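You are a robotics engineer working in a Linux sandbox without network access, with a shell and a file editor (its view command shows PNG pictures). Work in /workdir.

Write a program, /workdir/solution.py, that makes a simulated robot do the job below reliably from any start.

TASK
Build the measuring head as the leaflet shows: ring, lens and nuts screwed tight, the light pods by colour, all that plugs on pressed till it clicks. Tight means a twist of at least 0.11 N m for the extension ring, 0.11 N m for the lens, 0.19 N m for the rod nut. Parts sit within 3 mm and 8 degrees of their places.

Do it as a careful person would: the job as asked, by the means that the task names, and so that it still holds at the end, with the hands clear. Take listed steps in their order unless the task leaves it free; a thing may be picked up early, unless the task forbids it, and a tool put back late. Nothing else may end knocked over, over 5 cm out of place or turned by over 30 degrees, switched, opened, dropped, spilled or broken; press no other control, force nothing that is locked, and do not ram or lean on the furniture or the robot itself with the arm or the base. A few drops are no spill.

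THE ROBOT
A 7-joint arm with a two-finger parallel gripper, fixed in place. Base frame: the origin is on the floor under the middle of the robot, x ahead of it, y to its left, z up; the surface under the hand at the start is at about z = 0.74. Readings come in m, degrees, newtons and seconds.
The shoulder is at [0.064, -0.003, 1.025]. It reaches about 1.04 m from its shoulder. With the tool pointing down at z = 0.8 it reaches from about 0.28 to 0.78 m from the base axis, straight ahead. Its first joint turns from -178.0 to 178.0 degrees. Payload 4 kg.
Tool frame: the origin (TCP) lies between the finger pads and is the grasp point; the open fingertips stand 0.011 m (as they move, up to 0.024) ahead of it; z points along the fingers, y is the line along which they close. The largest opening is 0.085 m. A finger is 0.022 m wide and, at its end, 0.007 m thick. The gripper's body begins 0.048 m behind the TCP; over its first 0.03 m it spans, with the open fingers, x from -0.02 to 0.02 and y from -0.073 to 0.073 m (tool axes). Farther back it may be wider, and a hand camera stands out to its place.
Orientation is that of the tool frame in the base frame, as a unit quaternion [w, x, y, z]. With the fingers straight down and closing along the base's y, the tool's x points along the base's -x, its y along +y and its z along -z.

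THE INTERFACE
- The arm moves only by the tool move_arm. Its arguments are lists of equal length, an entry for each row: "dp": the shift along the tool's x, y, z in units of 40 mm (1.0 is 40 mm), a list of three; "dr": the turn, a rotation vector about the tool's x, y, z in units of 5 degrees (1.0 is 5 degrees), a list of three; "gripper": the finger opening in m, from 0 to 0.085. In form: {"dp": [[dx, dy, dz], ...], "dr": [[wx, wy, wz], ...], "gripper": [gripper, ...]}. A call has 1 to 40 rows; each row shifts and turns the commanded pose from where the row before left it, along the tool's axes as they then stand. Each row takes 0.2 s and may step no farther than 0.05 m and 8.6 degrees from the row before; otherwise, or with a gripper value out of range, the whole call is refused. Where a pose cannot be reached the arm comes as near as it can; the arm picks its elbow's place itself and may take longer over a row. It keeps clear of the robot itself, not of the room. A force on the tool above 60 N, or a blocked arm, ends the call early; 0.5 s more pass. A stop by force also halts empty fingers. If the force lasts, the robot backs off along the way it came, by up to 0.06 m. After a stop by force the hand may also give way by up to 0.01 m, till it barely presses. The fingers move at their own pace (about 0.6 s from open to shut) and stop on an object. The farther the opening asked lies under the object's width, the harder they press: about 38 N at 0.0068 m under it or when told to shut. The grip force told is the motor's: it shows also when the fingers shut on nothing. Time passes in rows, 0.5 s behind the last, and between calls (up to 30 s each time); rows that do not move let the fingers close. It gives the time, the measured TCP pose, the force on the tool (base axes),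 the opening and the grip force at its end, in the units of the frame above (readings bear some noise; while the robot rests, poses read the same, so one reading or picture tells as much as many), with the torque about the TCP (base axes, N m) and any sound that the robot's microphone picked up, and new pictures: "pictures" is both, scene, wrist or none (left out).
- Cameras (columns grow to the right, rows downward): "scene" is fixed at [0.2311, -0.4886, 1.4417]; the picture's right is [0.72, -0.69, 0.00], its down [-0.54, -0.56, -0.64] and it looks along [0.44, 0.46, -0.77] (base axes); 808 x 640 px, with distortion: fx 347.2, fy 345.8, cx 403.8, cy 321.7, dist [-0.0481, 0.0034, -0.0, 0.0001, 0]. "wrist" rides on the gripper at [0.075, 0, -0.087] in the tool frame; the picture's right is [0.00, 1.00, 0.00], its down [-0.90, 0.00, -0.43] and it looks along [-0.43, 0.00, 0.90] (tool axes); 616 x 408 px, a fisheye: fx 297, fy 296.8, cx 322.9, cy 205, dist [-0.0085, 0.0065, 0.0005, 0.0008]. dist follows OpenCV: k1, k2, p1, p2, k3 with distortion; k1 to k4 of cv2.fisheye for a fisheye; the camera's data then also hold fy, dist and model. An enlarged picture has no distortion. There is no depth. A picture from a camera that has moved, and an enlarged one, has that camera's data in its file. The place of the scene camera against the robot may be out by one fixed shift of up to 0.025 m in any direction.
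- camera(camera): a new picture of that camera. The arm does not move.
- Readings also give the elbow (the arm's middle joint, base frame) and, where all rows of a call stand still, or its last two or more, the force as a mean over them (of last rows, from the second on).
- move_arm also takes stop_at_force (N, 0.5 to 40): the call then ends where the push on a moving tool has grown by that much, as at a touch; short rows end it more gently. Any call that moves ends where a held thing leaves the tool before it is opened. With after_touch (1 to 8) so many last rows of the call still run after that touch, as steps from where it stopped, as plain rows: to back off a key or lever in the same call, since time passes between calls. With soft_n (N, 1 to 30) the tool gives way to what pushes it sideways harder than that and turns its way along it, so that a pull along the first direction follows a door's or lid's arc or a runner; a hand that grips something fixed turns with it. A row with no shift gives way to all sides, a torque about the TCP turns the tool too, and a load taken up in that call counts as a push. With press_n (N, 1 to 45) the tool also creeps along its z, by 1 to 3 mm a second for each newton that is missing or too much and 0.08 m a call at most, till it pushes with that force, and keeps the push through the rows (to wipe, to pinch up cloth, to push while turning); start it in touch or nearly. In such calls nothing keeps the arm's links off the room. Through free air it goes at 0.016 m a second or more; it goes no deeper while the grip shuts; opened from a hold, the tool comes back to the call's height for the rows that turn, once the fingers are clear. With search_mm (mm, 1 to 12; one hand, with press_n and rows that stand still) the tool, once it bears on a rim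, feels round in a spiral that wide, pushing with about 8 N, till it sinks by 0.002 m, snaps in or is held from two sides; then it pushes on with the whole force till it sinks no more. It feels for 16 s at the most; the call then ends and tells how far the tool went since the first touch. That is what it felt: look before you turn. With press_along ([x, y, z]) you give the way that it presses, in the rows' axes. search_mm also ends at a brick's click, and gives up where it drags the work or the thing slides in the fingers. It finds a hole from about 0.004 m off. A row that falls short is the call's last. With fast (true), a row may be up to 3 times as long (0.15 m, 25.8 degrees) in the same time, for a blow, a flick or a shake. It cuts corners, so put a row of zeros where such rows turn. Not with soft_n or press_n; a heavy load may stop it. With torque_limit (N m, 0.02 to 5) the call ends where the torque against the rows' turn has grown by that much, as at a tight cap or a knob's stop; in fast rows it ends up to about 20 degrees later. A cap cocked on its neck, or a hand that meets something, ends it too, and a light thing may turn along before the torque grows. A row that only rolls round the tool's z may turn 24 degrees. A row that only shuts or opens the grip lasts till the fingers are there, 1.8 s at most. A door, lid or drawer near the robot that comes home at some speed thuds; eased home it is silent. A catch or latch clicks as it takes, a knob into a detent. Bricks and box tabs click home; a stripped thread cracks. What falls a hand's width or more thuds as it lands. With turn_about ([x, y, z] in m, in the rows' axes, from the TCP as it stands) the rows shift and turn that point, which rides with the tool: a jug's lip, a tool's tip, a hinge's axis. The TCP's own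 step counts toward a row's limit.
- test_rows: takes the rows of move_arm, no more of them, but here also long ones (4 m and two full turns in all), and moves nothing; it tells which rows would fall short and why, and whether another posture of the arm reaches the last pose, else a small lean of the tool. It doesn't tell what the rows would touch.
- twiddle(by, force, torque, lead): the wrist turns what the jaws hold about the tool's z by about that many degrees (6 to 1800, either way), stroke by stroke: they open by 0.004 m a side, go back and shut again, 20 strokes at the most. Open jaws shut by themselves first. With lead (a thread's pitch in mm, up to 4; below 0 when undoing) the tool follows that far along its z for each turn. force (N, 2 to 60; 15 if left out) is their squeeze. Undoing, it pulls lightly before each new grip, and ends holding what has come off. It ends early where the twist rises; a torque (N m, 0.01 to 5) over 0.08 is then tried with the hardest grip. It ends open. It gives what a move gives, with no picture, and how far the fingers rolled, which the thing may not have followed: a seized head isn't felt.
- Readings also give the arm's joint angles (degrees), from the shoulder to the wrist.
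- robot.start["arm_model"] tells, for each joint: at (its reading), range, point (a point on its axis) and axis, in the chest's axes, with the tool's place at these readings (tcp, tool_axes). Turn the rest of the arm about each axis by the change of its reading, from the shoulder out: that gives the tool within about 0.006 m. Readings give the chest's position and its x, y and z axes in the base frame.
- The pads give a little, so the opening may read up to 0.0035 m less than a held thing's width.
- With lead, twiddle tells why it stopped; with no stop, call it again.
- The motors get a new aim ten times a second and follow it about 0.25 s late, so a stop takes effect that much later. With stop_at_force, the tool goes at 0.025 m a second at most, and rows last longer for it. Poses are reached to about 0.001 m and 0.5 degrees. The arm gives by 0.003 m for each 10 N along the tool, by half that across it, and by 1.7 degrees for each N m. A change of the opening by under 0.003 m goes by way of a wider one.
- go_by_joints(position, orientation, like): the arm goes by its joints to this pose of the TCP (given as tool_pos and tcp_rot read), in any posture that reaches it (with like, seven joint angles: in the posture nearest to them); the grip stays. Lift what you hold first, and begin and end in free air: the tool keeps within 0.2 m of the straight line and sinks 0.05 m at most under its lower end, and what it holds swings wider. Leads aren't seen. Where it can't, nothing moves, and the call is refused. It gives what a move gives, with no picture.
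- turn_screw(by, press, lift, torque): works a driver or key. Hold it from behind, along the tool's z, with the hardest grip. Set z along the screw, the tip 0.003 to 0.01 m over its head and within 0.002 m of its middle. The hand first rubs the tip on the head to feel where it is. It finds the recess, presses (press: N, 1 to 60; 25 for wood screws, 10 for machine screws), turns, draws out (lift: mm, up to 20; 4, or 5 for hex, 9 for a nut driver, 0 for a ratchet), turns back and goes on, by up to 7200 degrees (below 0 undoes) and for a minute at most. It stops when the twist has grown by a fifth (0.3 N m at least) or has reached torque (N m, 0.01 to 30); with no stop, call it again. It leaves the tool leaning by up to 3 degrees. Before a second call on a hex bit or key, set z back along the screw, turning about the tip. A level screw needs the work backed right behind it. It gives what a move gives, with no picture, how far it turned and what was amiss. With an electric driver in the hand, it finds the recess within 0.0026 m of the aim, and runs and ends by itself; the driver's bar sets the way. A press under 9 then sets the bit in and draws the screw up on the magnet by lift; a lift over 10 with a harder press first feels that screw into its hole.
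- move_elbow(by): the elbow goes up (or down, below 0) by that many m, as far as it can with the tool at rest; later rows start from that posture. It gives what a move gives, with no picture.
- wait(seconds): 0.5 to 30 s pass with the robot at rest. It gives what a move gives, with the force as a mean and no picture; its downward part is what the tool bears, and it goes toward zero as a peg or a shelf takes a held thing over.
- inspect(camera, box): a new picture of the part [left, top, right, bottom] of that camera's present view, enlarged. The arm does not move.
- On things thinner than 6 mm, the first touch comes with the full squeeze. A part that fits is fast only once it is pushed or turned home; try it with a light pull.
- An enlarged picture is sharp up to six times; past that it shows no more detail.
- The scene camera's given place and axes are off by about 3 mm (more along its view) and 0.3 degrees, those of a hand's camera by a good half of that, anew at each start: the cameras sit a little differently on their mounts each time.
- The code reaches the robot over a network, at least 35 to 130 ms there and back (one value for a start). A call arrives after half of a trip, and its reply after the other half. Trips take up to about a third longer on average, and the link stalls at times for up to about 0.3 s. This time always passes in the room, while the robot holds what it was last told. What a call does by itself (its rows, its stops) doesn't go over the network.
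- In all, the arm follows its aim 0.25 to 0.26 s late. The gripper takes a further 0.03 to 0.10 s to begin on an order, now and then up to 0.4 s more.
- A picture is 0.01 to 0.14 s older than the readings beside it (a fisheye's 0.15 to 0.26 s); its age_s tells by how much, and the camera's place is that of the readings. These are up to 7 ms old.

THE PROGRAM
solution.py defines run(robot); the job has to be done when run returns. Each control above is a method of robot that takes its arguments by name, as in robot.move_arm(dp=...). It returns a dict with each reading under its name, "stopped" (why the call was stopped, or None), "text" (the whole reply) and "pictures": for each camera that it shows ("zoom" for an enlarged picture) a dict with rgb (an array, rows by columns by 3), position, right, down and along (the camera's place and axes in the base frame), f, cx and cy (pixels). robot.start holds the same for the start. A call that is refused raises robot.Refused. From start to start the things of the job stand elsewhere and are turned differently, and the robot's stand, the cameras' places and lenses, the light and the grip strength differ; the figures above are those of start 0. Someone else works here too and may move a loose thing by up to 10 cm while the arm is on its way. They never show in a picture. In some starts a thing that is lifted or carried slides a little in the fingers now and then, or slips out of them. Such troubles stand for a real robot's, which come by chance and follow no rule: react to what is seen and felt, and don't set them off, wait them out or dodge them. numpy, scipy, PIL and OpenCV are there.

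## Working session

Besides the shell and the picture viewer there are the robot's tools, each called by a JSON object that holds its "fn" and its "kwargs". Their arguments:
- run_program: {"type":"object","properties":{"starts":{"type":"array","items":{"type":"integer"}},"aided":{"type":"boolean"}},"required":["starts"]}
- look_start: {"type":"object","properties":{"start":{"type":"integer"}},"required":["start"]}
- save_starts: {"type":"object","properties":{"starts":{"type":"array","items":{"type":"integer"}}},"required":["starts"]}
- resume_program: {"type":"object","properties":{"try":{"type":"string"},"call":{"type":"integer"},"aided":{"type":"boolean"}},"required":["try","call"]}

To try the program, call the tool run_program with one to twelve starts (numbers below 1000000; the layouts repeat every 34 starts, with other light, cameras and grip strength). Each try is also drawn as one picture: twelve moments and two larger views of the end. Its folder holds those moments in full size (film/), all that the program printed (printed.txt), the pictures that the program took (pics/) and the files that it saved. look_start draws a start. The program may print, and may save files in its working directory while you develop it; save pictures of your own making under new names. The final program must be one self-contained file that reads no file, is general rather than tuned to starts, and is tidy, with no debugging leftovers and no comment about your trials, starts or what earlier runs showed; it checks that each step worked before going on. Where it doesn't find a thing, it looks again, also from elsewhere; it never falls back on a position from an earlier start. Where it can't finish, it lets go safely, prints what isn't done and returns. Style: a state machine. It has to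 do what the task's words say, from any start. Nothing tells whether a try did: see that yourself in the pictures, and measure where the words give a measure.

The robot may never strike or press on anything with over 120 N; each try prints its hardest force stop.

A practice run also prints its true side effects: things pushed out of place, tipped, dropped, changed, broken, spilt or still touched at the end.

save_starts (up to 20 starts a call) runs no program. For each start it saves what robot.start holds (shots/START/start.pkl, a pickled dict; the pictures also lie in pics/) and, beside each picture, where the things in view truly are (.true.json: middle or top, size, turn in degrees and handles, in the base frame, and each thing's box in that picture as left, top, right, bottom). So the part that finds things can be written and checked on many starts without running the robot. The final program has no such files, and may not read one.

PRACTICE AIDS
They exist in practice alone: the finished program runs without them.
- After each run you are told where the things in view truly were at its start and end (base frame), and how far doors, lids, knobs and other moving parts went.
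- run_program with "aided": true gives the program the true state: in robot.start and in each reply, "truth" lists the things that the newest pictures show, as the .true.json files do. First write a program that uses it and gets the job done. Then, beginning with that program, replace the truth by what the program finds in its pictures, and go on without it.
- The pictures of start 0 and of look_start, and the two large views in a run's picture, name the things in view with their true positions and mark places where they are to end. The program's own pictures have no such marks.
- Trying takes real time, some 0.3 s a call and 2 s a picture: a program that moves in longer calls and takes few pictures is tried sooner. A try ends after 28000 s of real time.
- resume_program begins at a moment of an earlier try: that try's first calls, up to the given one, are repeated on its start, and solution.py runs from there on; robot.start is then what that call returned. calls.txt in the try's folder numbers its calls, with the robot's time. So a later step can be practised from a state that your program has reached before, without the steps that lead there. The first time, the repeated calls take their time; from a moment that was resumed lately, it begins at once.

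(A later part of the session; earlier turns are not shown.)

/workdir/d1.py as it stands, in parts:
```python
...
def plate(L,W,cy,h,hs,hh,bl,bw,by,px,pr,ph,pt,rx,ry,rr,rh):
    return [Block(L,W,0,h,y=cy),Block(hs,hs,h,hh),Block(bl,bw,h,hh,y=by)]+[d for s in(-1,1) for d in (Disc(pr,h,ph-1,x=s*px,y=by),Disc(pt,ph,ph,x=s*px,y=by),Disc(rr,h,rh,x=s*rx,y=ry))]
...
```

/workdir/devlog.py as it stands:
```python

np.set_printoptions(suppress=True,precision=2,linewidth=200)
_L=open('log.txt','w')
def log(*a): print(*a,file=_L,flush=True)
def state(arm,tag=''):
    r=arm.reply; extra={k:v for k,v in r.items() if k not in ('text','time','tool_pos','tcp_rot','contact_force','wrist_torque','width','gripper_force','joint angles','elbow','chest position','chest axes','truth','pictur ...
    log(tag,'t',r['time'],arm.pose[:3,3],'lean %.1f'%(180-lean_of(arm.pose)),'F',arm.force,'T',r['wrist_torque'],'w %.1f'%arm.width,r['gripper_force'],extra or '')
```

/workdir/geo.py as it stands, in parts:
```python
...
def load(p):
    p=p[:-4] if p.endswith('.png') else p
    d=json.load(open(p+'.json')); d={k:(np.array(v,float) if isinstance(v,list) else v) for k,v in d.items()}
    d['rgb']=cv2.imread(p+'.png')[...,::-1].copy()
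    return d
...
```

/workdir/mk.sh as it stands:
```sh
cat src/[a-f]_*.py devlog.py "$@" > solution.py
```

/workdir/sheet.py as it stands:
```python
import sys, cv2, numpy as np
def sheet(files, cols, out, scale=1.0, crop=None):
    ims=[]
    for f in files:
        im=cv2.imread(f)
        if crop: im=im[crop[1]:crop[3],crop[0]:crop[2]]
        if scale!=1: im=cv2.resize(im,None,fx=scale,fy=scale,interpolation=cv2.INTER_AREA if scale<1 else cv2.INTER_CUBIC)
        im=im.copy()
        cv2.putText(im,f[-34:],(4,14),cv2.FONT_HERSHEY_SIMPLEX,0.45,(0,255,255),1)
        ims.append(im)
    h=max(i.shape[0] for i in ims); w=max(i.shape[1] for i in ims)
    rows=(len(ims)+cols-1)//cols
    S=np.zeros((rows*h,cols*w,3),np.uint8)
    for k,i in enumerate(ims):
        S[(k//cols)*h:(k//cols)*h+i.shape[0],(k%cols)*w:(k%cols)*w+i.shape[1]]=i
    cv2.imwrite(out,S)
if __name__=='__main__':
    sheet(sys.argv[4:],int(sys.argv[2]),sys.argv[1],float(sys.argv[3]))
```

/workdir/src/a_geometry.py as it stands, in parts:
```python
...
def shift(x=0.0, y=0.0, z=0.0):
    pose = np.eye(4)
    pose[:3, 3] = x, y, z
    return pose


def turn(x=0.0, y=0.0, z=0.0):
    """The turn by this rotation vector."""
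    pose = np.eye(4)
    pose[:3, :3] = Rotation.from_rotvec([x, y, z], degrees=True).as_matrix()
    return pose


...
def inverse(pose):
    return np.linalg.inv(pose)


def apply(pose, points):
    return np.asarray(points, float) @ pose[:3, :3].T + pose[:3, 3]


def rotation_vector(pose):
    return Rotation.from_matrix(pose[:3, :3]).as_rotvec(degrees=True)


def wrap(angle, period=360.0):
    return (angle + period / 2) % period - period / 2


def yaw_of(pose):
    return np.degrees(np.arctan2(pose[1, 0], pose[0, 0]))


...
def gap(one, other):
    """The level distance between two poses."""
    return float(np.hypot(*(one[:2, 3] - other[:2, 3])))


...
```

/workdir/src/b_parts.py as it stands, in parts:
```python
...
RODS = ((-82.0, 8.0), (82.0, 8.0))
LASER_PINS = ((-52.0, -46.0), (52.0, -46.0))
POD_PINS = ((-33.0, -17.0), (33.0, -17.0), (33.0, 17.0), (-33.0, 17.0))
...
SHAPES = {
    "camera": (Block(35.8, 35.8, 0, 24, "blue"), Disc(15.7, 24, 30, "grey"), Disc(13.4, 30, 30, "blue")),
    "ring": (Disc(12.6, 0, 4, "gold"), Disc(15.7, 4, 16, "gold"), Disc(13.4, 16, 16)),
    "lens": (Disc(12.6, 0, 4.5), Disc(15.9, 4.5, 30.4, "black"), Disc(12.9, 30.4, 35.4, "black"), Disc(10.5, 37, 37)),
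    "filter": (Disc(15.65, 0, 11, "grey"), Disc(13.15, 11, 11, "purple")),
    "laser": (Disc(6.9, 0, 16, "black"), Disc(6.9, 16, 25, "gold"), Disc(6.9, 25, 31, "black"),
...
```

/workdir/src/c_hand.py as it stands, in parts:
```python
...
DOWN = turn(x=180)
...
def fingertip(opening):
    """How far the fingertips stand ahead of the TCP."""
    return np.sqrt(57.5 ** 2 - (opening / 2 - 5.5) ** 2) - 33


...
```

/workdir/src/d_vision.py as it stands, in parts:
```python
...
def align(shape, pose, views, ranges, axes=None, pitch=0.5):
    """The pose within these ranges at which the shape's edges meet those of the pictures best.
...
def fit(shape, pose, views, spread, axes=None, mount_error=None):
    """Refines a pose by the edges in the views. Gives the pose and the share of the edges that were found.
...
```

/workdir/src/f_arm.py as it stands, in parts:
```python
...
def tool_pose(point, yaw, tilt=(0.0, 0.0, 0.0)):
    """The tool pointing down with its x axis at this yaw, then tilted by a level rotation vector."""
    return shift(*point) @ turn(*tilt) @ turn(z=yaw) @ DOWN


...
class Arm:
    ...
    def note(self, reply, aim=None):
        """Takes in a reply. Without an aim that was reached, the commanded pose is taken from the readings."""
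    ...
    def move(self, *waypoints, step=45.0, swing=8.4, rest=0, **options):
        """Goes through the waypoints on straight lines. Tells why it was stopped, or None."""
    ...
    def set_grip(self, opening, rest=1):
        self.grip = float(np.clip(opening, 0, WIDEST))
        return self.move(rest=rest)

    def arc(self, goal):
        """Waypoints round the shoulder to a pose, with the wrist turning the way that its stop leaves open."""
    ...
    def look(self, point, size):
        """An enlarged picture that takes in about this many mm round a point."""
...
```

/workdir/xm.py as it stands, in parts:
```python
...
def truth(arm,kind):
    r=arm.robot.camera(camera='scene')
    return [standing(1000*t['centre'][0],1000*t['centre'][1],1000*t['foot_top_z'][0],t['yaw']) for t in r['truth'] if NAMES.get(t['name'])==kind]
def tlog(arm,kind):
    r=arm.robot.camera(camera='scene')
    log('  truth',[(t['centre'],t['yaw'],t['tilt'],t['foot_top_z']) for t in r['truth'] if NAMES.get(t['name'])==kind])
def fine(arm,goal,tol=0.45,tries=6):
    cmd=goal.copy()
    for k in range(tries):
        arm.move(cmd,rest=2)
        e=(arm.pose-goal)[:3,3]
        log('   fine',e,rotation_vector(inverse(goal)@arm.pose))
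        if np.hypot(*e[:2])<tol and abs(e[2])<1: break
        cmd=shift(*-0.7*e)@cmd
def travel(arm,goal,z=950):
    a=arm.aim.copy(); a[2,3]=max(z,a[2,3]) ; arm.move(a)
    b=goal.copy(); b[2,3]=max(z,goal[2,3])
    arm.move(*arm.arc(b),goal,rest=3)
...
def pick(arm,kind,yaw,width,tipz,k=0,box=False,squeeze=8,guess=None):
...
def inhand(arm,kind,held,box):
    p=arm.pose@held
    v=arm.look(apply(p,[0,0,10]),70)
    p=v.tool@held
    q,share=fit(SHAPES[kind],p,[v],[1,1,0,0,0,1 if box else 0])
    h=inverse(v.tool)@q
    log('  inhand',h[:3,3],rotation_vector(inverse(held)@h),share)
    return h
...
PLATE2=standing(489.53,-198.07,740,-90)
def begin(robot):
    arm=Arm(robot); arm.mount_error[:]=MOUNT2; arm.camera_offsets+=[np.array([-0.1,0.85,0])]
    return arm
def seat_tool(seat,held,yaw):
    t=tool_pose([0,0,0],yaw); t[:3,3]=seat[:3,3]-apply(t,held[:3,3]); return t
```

{"fn": "resume_program", "kwargs": {"try": "runs/014_start2", "call": 78, "aided": true}}

```text
start 2: the program ran to its end; ended at 334 s after 159 calls; force stops 0; side effects: head ring is still touched; picture: runs/016_start2/film.png
truly, at the start (base frame, m): spacer tube middle [0.616, 0.175, 0.785], turned -102.0 degrees; spacer tube middle [0.606, 0.13, 0.785], turned -102.0 degrees; light bridge middle [0.671, -0.535, 0.748], turned 102.0 degrees; camera middle [0.301, 0.0, 0.755], turned 54.0 degrees; extension ring middle [0.371, -0.09, 0.748], turned 135.0 degrees; lens middle [0.503, 0.091, 0.758], turned -9.0 degrees; filter middle [0.575, -0.129, 0.745], turned 162.0 degrees; line laser middle [0.482, 0.017, 0.761], turned 178.0 degrees; line laser middle [0.392, -0.206, 0.761], turned -52.0 degrees; light driver middle [0.475, -0.019, 0.749], turned 168.0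 degrees; rod nut middle [0.401, -0.269, 0.747], turned -115.0 degrees; rod nut middle [0.519, -0.393, 0.747], turned -28.0 degrees; light pod middle [0.355, -0.473, 0.747], turned 109.0 degrees; light pod middle [0.352, -0.36, 0.747], turned -112.0 degrees; light pod middle [0.498, -0.451, 0.747], turned 11.0 degrees; light pod middle [0.582, -0.291, 0.747], turned 28.0 degrees
truly, at the end (base frame, m): spacer tube middle [0.616, 0.175, 0.785], turned -102.0 degrees; spacer tube middle [0.606, 0.13, 0.785], turned -102.0 degrees; light bridge middle [0.671, -0.535, 0.748], turned 102.0 degrees; camera middle [0.49, -0.198, 0.767], turned 89.0 degrees; extension ring middle [0.49, -0.198, 0.786], turned -95.0 degrees; lens middle [0.503, 0.091, 0.758], turned -9.0 degrees; filter middle [0.575, -0.129, 0.745], turned 162.0 degrees; line laser middle [0.482, 0.017, 0.761], turned 178.0 degrees; line laser middle [0.392, -0.206, 0.761], turned -52.0 degrees; light driver middle [0.475, -0.019, 0.749], turned 168.0 degrees; rod nut middle [0.401, -0.269, 0.747], turned -115.0 degrees; rod nut middle [0.519, -0.393, 0.747], turned -28.0 degrees; light pod middle [0.355, -0.473, 0.747], turned 109.0 degrees; light pod middle [0.352, -0.36, 0.747], turned -112.0 degrees; light pod middle [0.498, -0.451, 0.747], turned 11.0 degrees; light pod middle [0.582, -0.291, 0.747], turned 28.0 degrees
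```

```bash
cd /workdir && d=$(ls -d runs/*|tail -1); echo $d; cut -c1-420 $d/log.txt; tail -1 $d/calls.txt | cut -c1-200
```

```text
runs/016_start2
[5.0, 37.2, 46.9, 96.1, -30.7, 60.0, -108.0] -159.8508543214498
[-33.7, 34.3, -12.8, 96.1, 9.2, 50.6, 77.7] 60.512874327058526
[-33.0, 37.9, -11.9, 98.6, 10.3, 44.7, 76.5] 60.25725731631039
   fine [-2.  -2.3 -2. ] [ 0.16 -0.04 -0.26]
   fine [-0.3 -0.6 -0.8] [-0.06  0.1  -0.26]
   fine [ 0.6  0.  -0.8] [-0.06  0.1  -0.26]
   fine [0.2 1.  0.2] [-0.06  0.1  -0.26]
   fine [-0.6  0.5 -0.7] [-0.06  0.1  -0.26]
   fine [-0.2 -0.6  0.3] [-0.06  0.1  -0.26]
shut t 181.3 [ 489.7 -198.7  808.4] lean 0.1 F [-0.3  0.   0.5] T [0.01, 0.02, -0.04] w 31.8 37.7 {'mean force': [0.12, -0.27, 0.13]}
zero -0.045000000000000005
  truth [([0.49, -0.198, 0.786], -85.0, 0, [0.778, 0.794])]
turn -10 yaw 70.0 z 808.4 T -0.070 None None 83.4
turn -10 yaw 80.3 z 808.4 T 0.000 None None 91.2
turn -10 yaw 90.2 z 808.4 T -0.010 None None 99.0
turn -10 yaw 100.1 z 808.5 T -0.028 None None 106.8
turn -10 yaw 110.4 z 808.6 T -0.025 None None 115.0
turn -10 yaw 120.3 z 808.6 T -0.003 None None 122.5
turn 10 yaw 110.0 z 808.6 T -0.020 None None 114.4
turn 10 yaw 100.2 z 808.6 T -0.025 None None 106.8
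turn 10 yaw 90.1 z 808.6 T -0.003 None None 98.5
turn 10 yaw 80.3 z 808.5 T -0.020 None None 91.0
turn 10 yaw 70.2 z 808.5 T 0.043 None None 83.3
turn 10 yaw 60.4 z 808.5 T 0.083 None None 75.4
turn 5 yaw 55.2 z 808.3 T 0.033 None None 71.5
turn 5 yaw 50.4 z 808.3 T 0.110 None None 67.6
turn 5 yaw 45.5 z 808.3 T 0.190 None None 63.8
turn 5 yaw 40.3 z 808.2 T 0.145 None None 60.9
turn 5 yaw 36.2 z 808.0 T 0.565 None None 57.5
turn 5 yaw 31.0 z 808.0 T 0.355 None None 53.6
turn 5 yaw 25.8 z 808.1 T 0.278 None None 49.6
turn 5 yaw 20.6 z 808.0 T 0.205 None None 45.5
turn 5 yaw 15.5 z 808.1 T 0.090 None None 41.4
turn 5 yaw 10.8 z 808.2 T 0.185 None None 38.1
turn 5 yaw 6.4 z 808.4 T 0.552 None None 34.6
turn 5 yaw 1.0 z 808.3 T 0.412 None None 30.4
turn 5 yaw -4.1 z 808.2 T 0.292 None None 26.3
turn 5 yaw -9.4 z 808.1 T 0.183 None None 22.2
turn 5 yaw -14.9 z 808.1 T 0.028 None None 18.1
turn 5 yaw -19.3 z 808.1 T 0.200 None None 14.3
  truth [([0.49, -0.198, 0.786], -95.0, 0, [0.778, 0.794])]
237 334.4 s camera
```

```bash
cd /workdir
cat > lay.py <<'E'
import json,glob,numpy as np
def things(s):
    T={}
    for c in ('scene','wrist'):
        for t in json.load(open(f'/workdir/shots/{s}/pics/000_{c}.true.json'))['things']:
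            T[(t['name'],tuple(t['centre']))]=t
    return list(T.values())
if __name__=='__main__':
  for s in range(34):
    T=things(s); o=[]
    for t in T:
        x,y=t['centre'][0]*1000-60,t['centre'][1]*1000; r=np.hypot(x,y); az=np.degrees(np.arctan2(y,x))
        if t['name']=='light bridge': o.insert(0,'bridge r%4.0f az%4.0f rel%4.0f |'%(r,az,(t['yaw']-az+90)%180-90))
        elif r>700 or r<270: o.append('%s r%.0f'%(t['name'].split()[-1],r))
    print(s,len(T),*o)
E
python lay.py
```

```text
0 16 bridge r 687 az -41 rel  55 |
1 16 bridge r 692 az  11 rel   5 | filter r779
2 16 bridge r 812 az -41 rel -37 | camera r241
3 16 bridge r 758 az -33 rel -49 |
4 16 bridge r 738 az -45 rel -65 |
5 16 bridge r 786 az  13 rel  14 |
6 16 bridge r 723 az  16 rel  79 | camera r731
7 16 bridge r 726 az  10 rel -61 | laser r745 driver r773
8 16 bridge r 794 az   5 rel  76 | driver r821
9 16 bridge r 720 az  20 rel -57 | nut r718 pod r810
10 16 bridge r 713 az  19 rel -75 |
11 16 bridge r 882 az   5 rel  -5 | tube r715 tube r707 laser r719 nut r781 pod r733
12 16 bridge r 763 az  11 rel -79 | tube r701 pod r750
13 16 bridge r 731 az  33 rel -74 | tube r771 tube r744 camera r708
14 16 bridge r 866 az  18 rel -46 |
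15 16 bridge r 759 az  27 rel  76 | tube r790 tube r780
16 16 bridge r 781 az  17 rel -57 | laser r805 nut r711 nut r740
17 15 bridge r 877 az -19 rel  65 | tube r771 tube r749 pod r715
18 16 bridge r 774 az -44 rel  13 |
19 16 bridge r 779 az  -1 rel   5 |
20 16 bridge r 791 az  11 rel -49 | camera r823 nut r702
21 16 bridge r 831 az  21 rel -59 | laser r749 nut r760 pod r716
22 16 bridge r 855 az  13 rel -40 | tube r712 tube r716 laser r801 nut r701
23 16 bridge r 761 az  16 rel  38 | pod r708
24 16 bridge r 726 az   8 rel  39 |
25 16 bridge r 811 az  21 rel -67 | laser r775 nut r732
26 16 bridge r 779 az  10 rel -18 | filter r728
27 16 bridge r 664 az  15 rel -65 |
28 16 bridge r 611 az -22 rel  25 | laser r720
29 16 bridge r 710 az   9 rel  36 | tube r700
30 16 bridge r 687 az  16 rel -66 | tube r732 tube r708
31 16 bridge r 844 az -36 rel  -1 | nut r708
32 16 bridge r 487 az   8 rel -49 |
33 16 bridge r 780 az  -1 rel  -5 |
```

```bash
cd /workdir
cat >> xm.py <<'E'
def plug(arm,kind,held,seat,yaw,lift,forces=(5,15,25),box=False):
    best=seat_tool(seat,held,yaw) if not box else min((seat@turn(z=a)@inverse(held) for a in range(0,360,box)),key=lambda t:abs(wrap(yaw_of(t)-yaw)))
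    travel(arm,shift(z=lift+8)@best)
    h=inhand(arm,kind,held,box)
    best=best@held@inverse(h)
    fine(arm,shift(z=lift)@best)
    for f in forces:
        arm.move(rest=4,press_n=f); state(arm,'press%d over seat %.1f'%(f,arm.pose[2,3]-best[2,3]))
    return best
def leave(arm,kind,width):
    arm.set_grip(width+10); arm.move(shift(z=70)@arm.pose,rest=3); tlog(arm,kind)
def screw(arm,kind,torque):
    for k in range(3):
        arm.note(arm.robot.twiddle(by=1800,force=15,torque=torque,lead=1.0)); state(arm,'twiddle'); tlog(arm,kind)
        if arm.reply['stopped']: break
E
sed -i "s/        log('   fine',e.*//" xm.py
cat > x1.py <<'E'
def run(robot):
    arm=begin(robot); plate=PLATE2
    held=pick(arm,'lens',0,31.5,12)
    plug(arm,'lens',held,plate@shift(z=50),0,7,(5,5)); screw(arm,'lens',0.22); leave(arm,'lens',32)
    arm.look(apply(plate,[0,0,70]),120)
    held=pick(arm,'filter',0,31.5,2.5)
    plug(arm,'filter',held,plate@shift(z=80.4),0,10,(3,8,15,25)); leave(arm,'filter',32)
    held=pick(arm,'driver',78,44,3,box=180)
    plug(arm,'driver',held,plate@shift(0,-46,12),0,10,(3,8,15,25),box=180); leave(arm,'driver',44)
    for k,(x,y) in enumerate(LASER_PINS):
        g=[p for p in truth(arm,'laser') if p[2,3]<745][0]
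        held=pick(arm,'laser',-80,14,22,guess=g)
        plug(arm,'laser',held,plate@shift(x,y,12),0,13,(3,8,15,25)); leave(arm,'laser',14)
    for k,(x,y) in enumerate(RODS):
        g=[p for p in truth(arm,'tube') if gap(p,plate)>150][0]
        held=pick(arm,'tube',-12,16,48,guess=g)
        best=plug(arm,'tube',held,plate@shift(x,y,12),0,91,())
        s=arm.move(shift(z=70)@best,stop_at_force=5,step=5); state(arm,'thread')
        s=arm.move(shift(z=-3)@best,stop_at_force=5,step=5); state(arm,'down %.1f'%(arm.pose[2,3]-best[2,3]))
        leave(arm,'tube',16)
    travel(arm,tool_pose(plate[:3,3]+[0,0,200],0)); arm.look(apply(plate,[0,0,40]),260)
E
sh mk.sh xm.py x1.py
```

```text
(no output)
```

{"fn": "resume_program", "kwargs": {"try": "runs/014_start2", "call": 78, "aided": true}}

```text
start 2: the program ran to its end; ended at 501 s after 204 calls; force stops 7, the hardest at 82 N; side effects: none; picture: runs/017_start2/film.png
truly, at the start (base frame, m): spacer tube middle [0.616, 0.175, 0.785], turned -102.0 degrees; spacer tube middle [0.606, 0.13, 0.785], turned -102.0 degrees; light bridge middle [0.671, -0.535, 0.748], turned 102.0 degrees; camera middle [0.301, 0.0, 0.755], turned 54.0 degrees; extension ring middle [0.371, -0.09, 0.748], turned 135.0 degrees; lens middle [0.503, 0.091, 0.758], turned -9.0 degrees; filter middle [0.575, -0.129, 0.745], turned 162.0 degrees; line laser middle [0.482, 0.017, 0.761], turned 178.0 degrees; line laser middle [0.392, -0.206, 0.761], turned -52.0 degrees; light driver middle [0.475, -0.019, 0.749], turned 168.0 degrees; rod nut middle [0.401, -0.269, 0.747], turned -115.0 degrees; rod nut middle [0.519, -0.393, 0.747], turned -28.0 degrees; light pod middle [0.355, -0.473, 0.747], turned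 109.0 degrees; light pod middle [0.352, -0.36, 0.747], turned -112.0 degrees; light pod middle [0.498, -0.451, 0.747], turned 11.0 degrees; light pod middle [0.582, -0.291, 0.747], turned 28.0 degrees
truly, at the end (base frame, m): spacer tube middle [0.497, -0.116, 0.787], turned -90.0 degrees; spacer tube middle [0.498, -0.28, 0.787], turned -91.0 degrees; light bridge middle [0.671, -0.535, 0.748], turned 102.0 degrees; camera middle [0.49, -0.198, 0.768], turned 90.0 degrees; extension ring middle [0.49, -0.198, 0.787], turned -92.0 degrees; lens middle [0.49, -0.198, 0.81], turned -14.0 degrees; filter middle [0.49, -0.198, 0.828], turned 167.0 degrees; line laser middle [0.426, -0.176, 0.759], turned 84.0 degrees; line laser middle [0.444, -0.25, 0.773], turned 29.0 degrees; light driver middle [0.475, -0.019, 0.749], turned 167.0 degrees; rod nut middle [0.401, -0.269, 0.747], turned -115.0 degrees; rod nut middle [0.519, -0.393, 0.747], turned -28.0 degrees; light pod middle [0.355, -0.473, 0.747], turned 109.0 degrees; light pod middle [0.352, -0.36, 0.747], turned -112.0 degrees; light pod middle [0.498, -0.451, 0.747], turned 11.0 degrees; light pod middle [0.582, -0.291, 0.747], turned 28.0 degrees
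```

```bash
cd /workdir; d=$(ls -d runs/*|tail -1); echo $d; grep -v '^near\|^at \|^lifted' $d/log.txt | sed "s/'mean force'/mf/" | cut -c1-230; tail -1 $d/calls.txt | cut -c1-200
```

```text
runs/017_start2
locate [503.  91. 740.] [503.3   90.54 740.  ] -9.000000000000002 0.8388888888888889
shut t 181.5 [502.9  90.7 775.8] lean 0.0 F [ 0.4  0.7 -0.8] T [-0.04, 0.02, -0.03] w 31.5 36.9 {mf: [-0.04, -0.19, -0.01]}
held0 [ 0.4   0.16 35.8 ] [-0.   -0.    9.11]
  inhand [ 0.63  0.05 35.8 ] [ 0. -0.  0.] 0.65625
  inhand [ 0.6   0.05 35.8 ] [-0. -0. -0.] 0.71875
  inhand [ 0.64  0.05 35.8 ] [-0.  0.  0.] 0.6953125
press5 over seat 2.8 t 196.5 [ 489.3 -198.   828.6] lean 0.1 F [-1.1  0.5  4.9] T [0.04, 0.06, 0.02] w 31.5 37.4 {mf: [-0.61, 0.37, 2.28]}
press5 over seat 2.8 t 197.9 [ 489.3 -198.   828.6] lean 0.0 F [-1.3 -0.1  5.4] T [0.04, 0.08, 0.01] w 31.5 37.3 {mf: [-1.33, 0.67, 4.75]}
twiddle t 262.0 [ 490.2 -198.4  826.8] lean 0.1 F [-0.3  0.1  0.1] T [0.02, -0.02, -0.03] w 47.1 0.1 {mf: [0.11, -0.29, -0.01], 'fingers rolled': 950.0, 'strokes': 6}
  truth [([0.49, -0.198, 0.809], 120.0, 0, [0.791, 0.828])]
twiddle t 288.1 [ 490.2 -197.8  827.5] lean 0.4 F [ 0.   1.5 -0.5] T [0.02, 0.01, -0.01] w 46.5 0.1 {'stopped': 'the twist at the wrist rose to the torque asked for', mf: [0.14, 0.21, -0.07], 'fingers rolled': 119.0, 'strokes': 3}
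  truth [([0.49, -0.198, 0.809], -15.0, 0, [0.79, 0.827])]
  truth [([0.49, -0.198, 0.809], -15.0, 0, [0.79, 0.827])]
locate [ 575. -129.  740.] [ 574.57 -129.44  740.  ] 162.0 0.7735849056603774
shut t 304.6 [ 574.5 -128.8  765.9] lean 0.2 F [ 0.8 -0.8 -0.7] T [0.04, 0.01, 0.03] w 31.2 37.1 {mf: [-0.01, -0.01, -0.05]}
held0 [ 0.06  0.53 25.9 ] [   0.05    0.32 -161.66]
  inhand [-0.13 -0.04 25.9 ] [-0. -0. -0.] 0.8775510204081632
  inhand [-0.13 -0.04 25.9 ] [-0. -0. -0.] 0.826530612244898
  inhand [-0.13 -0.03 25.9 ] [-0. -0. -0.] 0.8061224489795918
press3 over seat 5.1 t 314.8 [ 489.5 -198.4  851.4] lean 0.3 F [-0.5  1.   1.1] T [0.01, -0.05, 0.02] w 31.2 37.0 {mf: [0.23, 0.07, 0.26]}
press8 over seat 0.8 t 316.1 [ 489.7 -198.2  847.1] lean 0.3 F [1.8 1.5 4.9] T [0.14, 0.08, -0.01] w 31.2 37.4 {mf: [0.67, 0.52, 3.15], 'heard': 'snap'}
press15 over seat 0.6 t 317.5 [ 489.9 -198.3  846.9] lean 0.4 F [-2.4  1.9 14.8] T [0.11, 0.06, -0.03] w 31.2 36.4 {mf: [-1.39, 2.21, 14.02]}
press25 over seat -2.9 t 318.9 [ 490.8 -198.2  843.4] lean 0.4 F [-5.9  3.2 24.4] T [0.14, 0.08, -0.02] w 30.8 37.1 {mf: [-3.59, 3.36, 20.67]}
  truth [([0.49, -0.198, 0.827], 164.0, 0, [0.821, 0.832])]
locate [475. -19. 740.] [474.71 -19.12 740.  ] 167.85109135586004 0.5523809523809524
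shut t 343.1 [474.3 -17.9 765.3] lean 0.4 F [-0.3 -0.4  5.1] T [-0.02, 0.01, -0.01] w 41.3 0.1 {mf: [-0.16, -0.88, 4.29]}
held0 [-0.82 -1.14 25.29] [ 0.08 -0.35 -0.03]
  inhand [-1.2  -0.5  25.29] [0.   0.   0.01] 0.5416666666666666
  inhand [-0.78 -0.02 25.29] [ 0.    0.   -0.02] 0.04680851063829787
  inhand [-0.68 -0.   25.29] [ 0.   -0.    0.01] 0.05
press3 over seat 32.8 t 357.2 [ 446.6 -203.2  810.1] lean 8.1 F [-0.4  0.8  0.2] T [-0.03, -0.05, 0.04] w 36.1 0.2 {mf: [-1.02, 0.62, 3.24], 'stops so far': '7, the hardest at 82 N'}
press8 over seat 32.4 t 358.6 [ 448.3 -203.9  809.7] lean 8.9 F [-2.1  1.9  6.6] T [0.0, -0.38, 0.1] w 36.3 0.7 {mf: [-1.72, 1.19, 6.44], 'stops so far': '7, the hardest at 82 N'}
press15 over seat 31.8 t 360.0 [ 449.2 -203.9  809.1] lean 9.6 F [-5.3  2.3 15.5] T [0.08, -0.65, 0.08] w 36.3 1.1 {mf: [-3.84, 1.72, 13.28], 'stops so far': '7, the hardest at 82 N'}
press25 over seat 31.3 t 361.3 [ 448.8 -204.   808.6] lean 10.0 F [-9.2  3.5 22.9] T [0.15, -0.85, 0.17] w 36.3 0.8 {mf: [-8.25, 3.45, 22.67], 'stops so far': '7, the hardest at 82 N'}
  truth [([0.475, -0.018, 0.749], 168.0, 0, [0.74, 0.758])]
locate [479.   1. 739.] [481.64  -1.77 739.  ] 175.0 0.23100303951367782
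shut t 381.3 [481.7  -1.8 785.5] lean 2.0 F [-0.2 -0.8  0. ] T [0.0, 0.0, 0.01] w 14.2 25.1 {mf: [-0.29, 0.16, 0.19], 'stops so far': '7, the hardest at 82 N'}
held0 [ 0.17 -1.58 46.47] [  1.65  -1.66 104.64]
  inhand [ 0.67 -0.51 46.45] [ 0. -0.  0.] 0.27335640138408307
  inhand [ 0.63 -0.41 46.46] [0. 0. 0.] 0.2326388888888889
  inhand [ 0.51 -0.23 46.46] [ 0. -0.  0.] 0.29432624113475175
press3 over seat 8.1 t 396.6 [ 443.2 -146.7  806.6] lean 1.8 F [0.1 0.4 0.5] T [0.0, 0.04, -0.01] w 14.2 25.4 {mf: [-0.01, -0.1, -0.2], 'stops so far': '7, the hardest at 82 N'}
press8 over seat -3.2 t 397.9 [ 443.9 -146.6  795.3] lean 1.7 F [1.8 2.1 3.7] T [0.04, -0.04, 0.0] w 14.2 25.5 {mf: [0.91, 0.13, 1.28], 'stops so far': '7, the hardest at 82 N'}
press15 over seat -9.1 t 399.3 [ 445.1 -146.7  789.4] lean 1.4 F [2.3 0.7 9.5] T [0.02, -0.02, 0.02] w 14.2 25.3 {mf: [2.17, 0.53, 7.79], 'stops so far': '7, the hardest at 82 N'}
press25 over seat -14.4 t 400.7 [ 445.6 -148.1  784.1] lean 1.2 F [ 0.  -1.2 18.4] T [-0.01, -0.01, -0.01] w 13.3 24.5 {mf: [-0.35, -0.69, 18.37], 'stops so far': '7, the hardest at 82 N'}
  truth [([0.426, -0.176, 0.759], 84.0, 90, [0.749, 0.769]), ([0.392, -0.206, 0.761], -52.0, 0, [0.74, 0.782])]
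locate [ 392. -206.  740.] [ 391.47 -206.34  740.  ] -52.00000000000001 0.7598784194528876
shut t 417.2 [ 391.8 -206.   786. ] lean 0.8 F [ 0.  -0.4  0.5] T [0.04, 0.0, -0.02] w 14.0 26.6 {mf: [0.06, -0.24, 0.17], 'stops so far': '7, the hardest at 82 N'}
held0 [ 0.46 -0.25 46.  ] [  0.72   0.42 -27.86]
  inhand [ 0.07 -0.31 46.  ] [ 0. -0.  0.] 0.7252747252747253
  inhand [ 0.08 -0.36 46.  ] [0. 0. 0.] 0.7378277153558053
  inhand [-0.26 -0.23 46.  ] [ 0. -0. -0.] 0.6276595744680851
press3 over seat 7.8 t 431.3 [ 443.8 -250.1  805.8] lean 0.8 F [ 0.4 -0.8 -0.4] T [-0.01, -0.01, -0.01] w 14.0 26.5 {mf: [-0.1, -0.06, 0.09], 'stops so far': '7, the hardest at 82 N'}
press8 over seat -0.4 t 432.7 [ 443.7 -250.2  797.6] lean 0.7 F [-1.2  1.7  8.4] T [-0.01, 0.01, 0.0] w 14.0 27.1 {mf: [-0.04, 0.94, 3.38], 'heard': 'snap', 'stops so far': '7, the hardest at 82 N'}
press15 over seat -0.4 t 434.1 [ 443.7 -250.2  797.6] lean 0.6 F [-2.1  2.5 14.3] T [0.05, 0.02, -0.02] w 14.0 26.5 {mf: [-1.94, 3.03, 14.18], 'stops so far': '7, the hardest at 82 N'}
press25 over seat -6.8 t 435.4 [ 445.  -250.   791.2] lean 0.6 F [-2.4  3.7 18.5] T [0.01, 0.05, -0.06] w 14.0 26.6 {mf: [-2.5, 3.87, 18.43], 'stops so far': '7, the hardest at 82 N'}
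  truth [([0.426, -0.176, 0.759], 84.0, 90, [0.749, 0.769]), ([0.444, -0.25, 0.773], 29.0, 0, [0.752, 0.794])]
locate [616. 175. 750.] [616.01 175.02 750.  ] -102.0 0.6176470588235294
shut t 450.6 [615.6 175.1 821.8] lean 0.3 F [-0.8  0.3 -0.7] T [0.0, 0.01, 0.0] w 16.0 26.8 {mf: [0.1, -0.04, 0.06], 'stops so far': '7, the hardest at 82 N'}
held0 [ 0.69 -0.18 71.8 ] [ 0.28  0.06 90.18]
  inhand [ 0.86 -0.08 71.8 ] [ 0.  0. -0.] 0.6388888888888888
  inhand [ 0.91 -0.01 71.8 ] [-0.  0. -0.] 0.8055555555555556
  inhand [ 0.9  -0.01 71.8 ] [-0.  0.  0.] 0.7916666666666666
thread t 465.2 [ 496.2 -116.2  883.7] lean 0.1 F [3.  0.1 0.9] T [0.0, -0.09, -0.03] w 16.0 26.7 {'stops so far': '7, the hardest at 82 N'}
down -0.3 t 468.7 [ 496.6 -116.   823.5] lean 0.3 F [ 4.6 -1.3 -0.2] T [-0.03, -0.01, 0.03] w 16.0 27.7 {'stopped': "stopped in row 15: the force on the tool changed by as much as was asked; the commanded pose now lies on the row'
  truth [([0.497, -0.116, 0.787], -90.0, 0, [0.752, 0.822]), ([0.606, 0.13, 0.785], -102.0, 0, [0.75, 0.82])]
locate [606. 130. 750.] [606.33 129.94 750.  ] -102.0 0.5704225352112676
shut t 481.0 [605.8 130.  822.3] lean 0.5 F [ 0.4  0.1 -0.3] T [-0.04, 0.0, -0.04] w 15.8 27.1 {mf: [0.15, -0.19, 0.04], 'stops so far': '7, the hardest at 82 N'}
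held0 [ 1.12  0.03 72.29] [ 0.32  0.42 90.29]
  inhand [ 1.09 -0.25 72.29] [0. 0. 0.] 0.5942028985507246
  inhand [ 1.23 -0.27 72.29] [-0.  0. -0.] 0.5571428571428572
  inhand [ 1.08  0.01 72.29] [ 0.  0. -0.] 0.546875
thread t 491.3 [ 496.7 -280.2  893.6] lean 0.4 F [ 1.2 -0.8 -1.2] T [-0.07, -0.08, -0.03] w 15.8 26.3 {'stops so far': '7, the hardest at 82 N'}
down -0.3 t 495.1 [ 496.9 -280.1  824. ] lean 0.5 F [ 0.3 -0.3  0.4] T [0.02, 0.01, 0.01] w 15.8 26.1 {'stopped': "stopped in row 15: the force on the tool changed by as much as was asked; the commanded pose now lies on the row's 
  truth [([0.497, -0.116, 0.787], -90.0, 0, [0.752, 0.822]), ([0.498, -0.28, 0.787], -91.0, 0, [0.752, 0.822])]
282 500.8 s inspect
```

```bash
cd /workdir && ls runs/017_start2/pics | grep png | tr '\n' ' '; grep -n "^at \|^near" runs/017_start2/log.txt | sed -n 5,6p | cut -c1-600; python sheet.py v/a.png 6 0.42 $(ls runs/017_start2/pics/*zoom.png | tail -30)
```

```text
098_scene.png 099_wrist.png 100_scene.png 103_zoom.png 113_zoom.png 115_zoom.png 119_zoom.png 131_scene.png 134_scene.png 137_scene.png 138_zoom.png 139_scene.png 142_zoom.png 149_zoom.png 151_zoom.png 155_zoom.png 165_scene.png 166_scene.png 169_zoom.png 179_zoom.png 181_zoom.png 184_zoom.png 198_scene.png 199_scene.png 202_zoom.png 211_zoom.png 213_zoom.png 217_zoom.png 230_scene.png 231_scene.png 234_zoom.png 242_zoom.png 244_zoom.png 247_zoom.png 260_scene.png 261_scene.png 264_zoom.png 271_zoom.png 273_zoom.png 276_zoom.png 288_scene.png 289_scene.png 292_zoom.png 298_zoom.png 300_zoom.png 303_zoom.png 311_scene.png 314_zoom.png 32:near t 330.7 [474.1 -21.3 760.5] lean 0.5 F [-2.  -5.5  6.5] T [-0.1, 0.0, -0.05] w 66.6 2.0 
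33:at t 336.6 [474.4 -18.6 764.3] lean 0.5 F [-0.9 -1.3  3.3] T [0.04, -0.01, -0.01] w 66.3 0.4 {'mean force': [-0.73, -1.61, 3.23]}
```

View /workdir/v/a.png

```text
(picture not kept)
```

```bash
cd /workdir
cat > x1.py <<'E'
def inhand6(arm,kind,held,size):
    v=arm.look(apply(arm.pose@held,[0,0,10]),size)
    q,share=fit(SHAPES[kind],v.tool@held,[v],[1.5,0.5,1,0.5,1.5,0.7],axes=v.tool)
    h=inverse(v.tool)@q
    log('  inhand6',h[:3,3],rotation_vector(inverse(held)@h),share)
    return h
def run(robot):
    arm=begin(robot); plate=PLATE2
    g=truth(arm,'bridge')[0]; arm.grip=76
    def grasp(p): return p@shift(z=6.3)@turn(z=180)@DOWN@turn(y=25)@shift(z=-fingertip(58))
    goal=grasp(g); log(goal)
    travel(arm,goal@shift(z=-110),z=900); state(arm,'view')
    v=arm.look(g[:3,3],240)
    p=align(SHAPES['bridge'],g,[v],[3,3,0,0,0,2]); p,share=fit(SHAPES['bridge'],p,[v],[1,1,0,0,0,1]); log('bridge',p[:3,3],yaw_of(p),share)
    goal=grasp(p)
    arm.move(shift(z=15)@goal); fine(arm,shift(z=4)@goal); fine(arm,goal); state(arm,'at'); log(arm.reply['joint angles'])
    arm.set_grip(0); arm.move(rest=2); state(arm,'shut')
    held=inverse(arm.pose)@p; log('held',held[:3,3]); held[1,3]=0
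    held=inhand6(arm,'bridge',held,220)
    arm.move(shift(z=10)@goal,goal@shift(z=-100),rest=3); state(arm,'lifted')
    held=inhand6(arm,'bridge',held,220)
    seat=plate@shift(z=82)
    travel(arm,shift(z=30)@seat@inverse(held),z=900); state(arm,'above'); log(arm.reply['joint angles'])
    held=inhand6(arm,'bridge',held,220)
    best=seat@inverse(held)
    fine(arm,shift(z=21)@best,0.35); log('err',(inverse(shift(z=21)@seat)@arm.pose@held)[:3,3],rotation_vector(inverse(seat)@arm.pose@held))
    down=best[:3,:3].T@[0,0,-1]
    for f in (4,4,8,8):
        arm.move(rest=4,press_n=f,press_along=down.tolist()); state(arm,'press%d over seat %.1f'%(f,arm.pose[2,3]-best[2,3]))
    inhand6(arm,'bridge',held,220)
    leave(arm,'bridge',58)
    for k,(x,y) in enumerate(RODS):
        g=[p for p in truth(arm,'nut') if p[2,3]<745][0]
        held=pick(arm,'nut',-10 if k==0 else -40,26,3,guess=g,squeeze=26)
        plug(arm,'nut',held,plate@shift(x,y,92),0,11,(5,5)); screw(arm,'nut',0.3); leave(arm,'nut',26)
    for k,(x,y) in enumerate(POD_PINS[:2]):
        g=[p for p in truth(arm,'pod') if p[2,3]<745][0]
        held=pick(arm,'pod',-50,18,3,guess=g,squeeze=18)
        plug(arm,'pod',held,plate@shift(x,y,92),0,9,(3,3,8,15)); leave(arm,'pod',18)
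    travel(arm,tool_pose(plate[:3,3]+[0,0,220],0)); arm.look(apply(plate,[0,0,90]),240)
E
sh mk.sh xm.py x1.py
```

```text
(no output)
```

{"fn": "resume_program", "kwargs": {"try": "runs/017_start2", "call": 282, "aided": true}}

```text
start 2: the program ran to its end; ended at 1020 s after 158 calls; force stops 7, the hardest at 82 N; side effects: none; picture: runs/018_start2/film.png
truly, at the start (base frame, m): spacer tube middle [0.616, 0.175, 0.785], turned -102.0 degrees; spacer tube middle [0.606, 0.13, 0.785], turned -102.0 degrees; light bridge middle [0.671, -0.535, 0.748], turned 102.0 degrees; camera middle [0.301, 0.0, 0.755], turned 54.0 degrees; extension ring middle [0.371, -0.09, 0.748], turned 135.0 degrees; lens middle [0.503, 0.091, 0.758], turned -9.0 degrees; filter middle [0.575, -0.129, 0.745], turned 162.0 degrees; line laser middle [0.482, 0.017, 0.761], turned 178.0 degrees; line laser middle [0.392, -0.206, 0.761], turned -52.0 degrees; light driver middle [0.475, -0.019, 0.749], turned 168.0 degrees; rod nut middle [0.401, -0.269, 0.747], turned -115.0 degrees; rod nut middle [0.519, -0.393, 0.747], turned -28.0 degrees; light pod middle [0.355, -0.473, 0.747], turned 109.0 degrees; light pod middle [0.352, -0.36, 0.747], turned -112.0 degrees; light pod middle [0.498, -0.451, 0.747], turned 11.0 degrees; light pod middle [0.582, -0.291, 0.747], turned 28.0 degrees
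truly, at the end (base frame, m): spacer tube middle [0.497, -0.116, 0.787], turned -90.0 degrees; spacer tube middle [0.498, -0.28, 0.787], turned -91.0 degrees; light bridge middle [0.49, -0.198, 0.83], turned -90.0 degrees; camera middle [0.49, -0.198, 0.768], turned 90.0 degrees; extension ring middle [0.49, -0.198, 0.787], turned -92.0 degrees; lens middle [0.49, -0.198, 0.81], turned -14.0 degrees; filter middle [0.49, -0.198, 0.828], turned 167.0 degrees; line laser middle [0.426, -0.176, 0.759], turned 84.0 degrees; line laser middle [0.444, -0.25, 0.773], turned 29.0 degrees; light driver middle [0.475, -0.019, 0.749], turned 167.0 degrees; rod nut middle [0.498, -0.116, 0.839], turned -131.0 degrees; rod nut middle [0.498, -0.28, 0.839], turned -12.0 degrees; light pod middle [0.473, -0.165, 0.84], turned 159.0 degrees; light pod middle [0.473, -0.231, 0.84], turned -62.0 degrees; light pod middle [0.498, -0.451, 0.747], turned 11.0 degrees; light pod middle [0.582, -0.291, 0.747], turned 28.0 degrees
```

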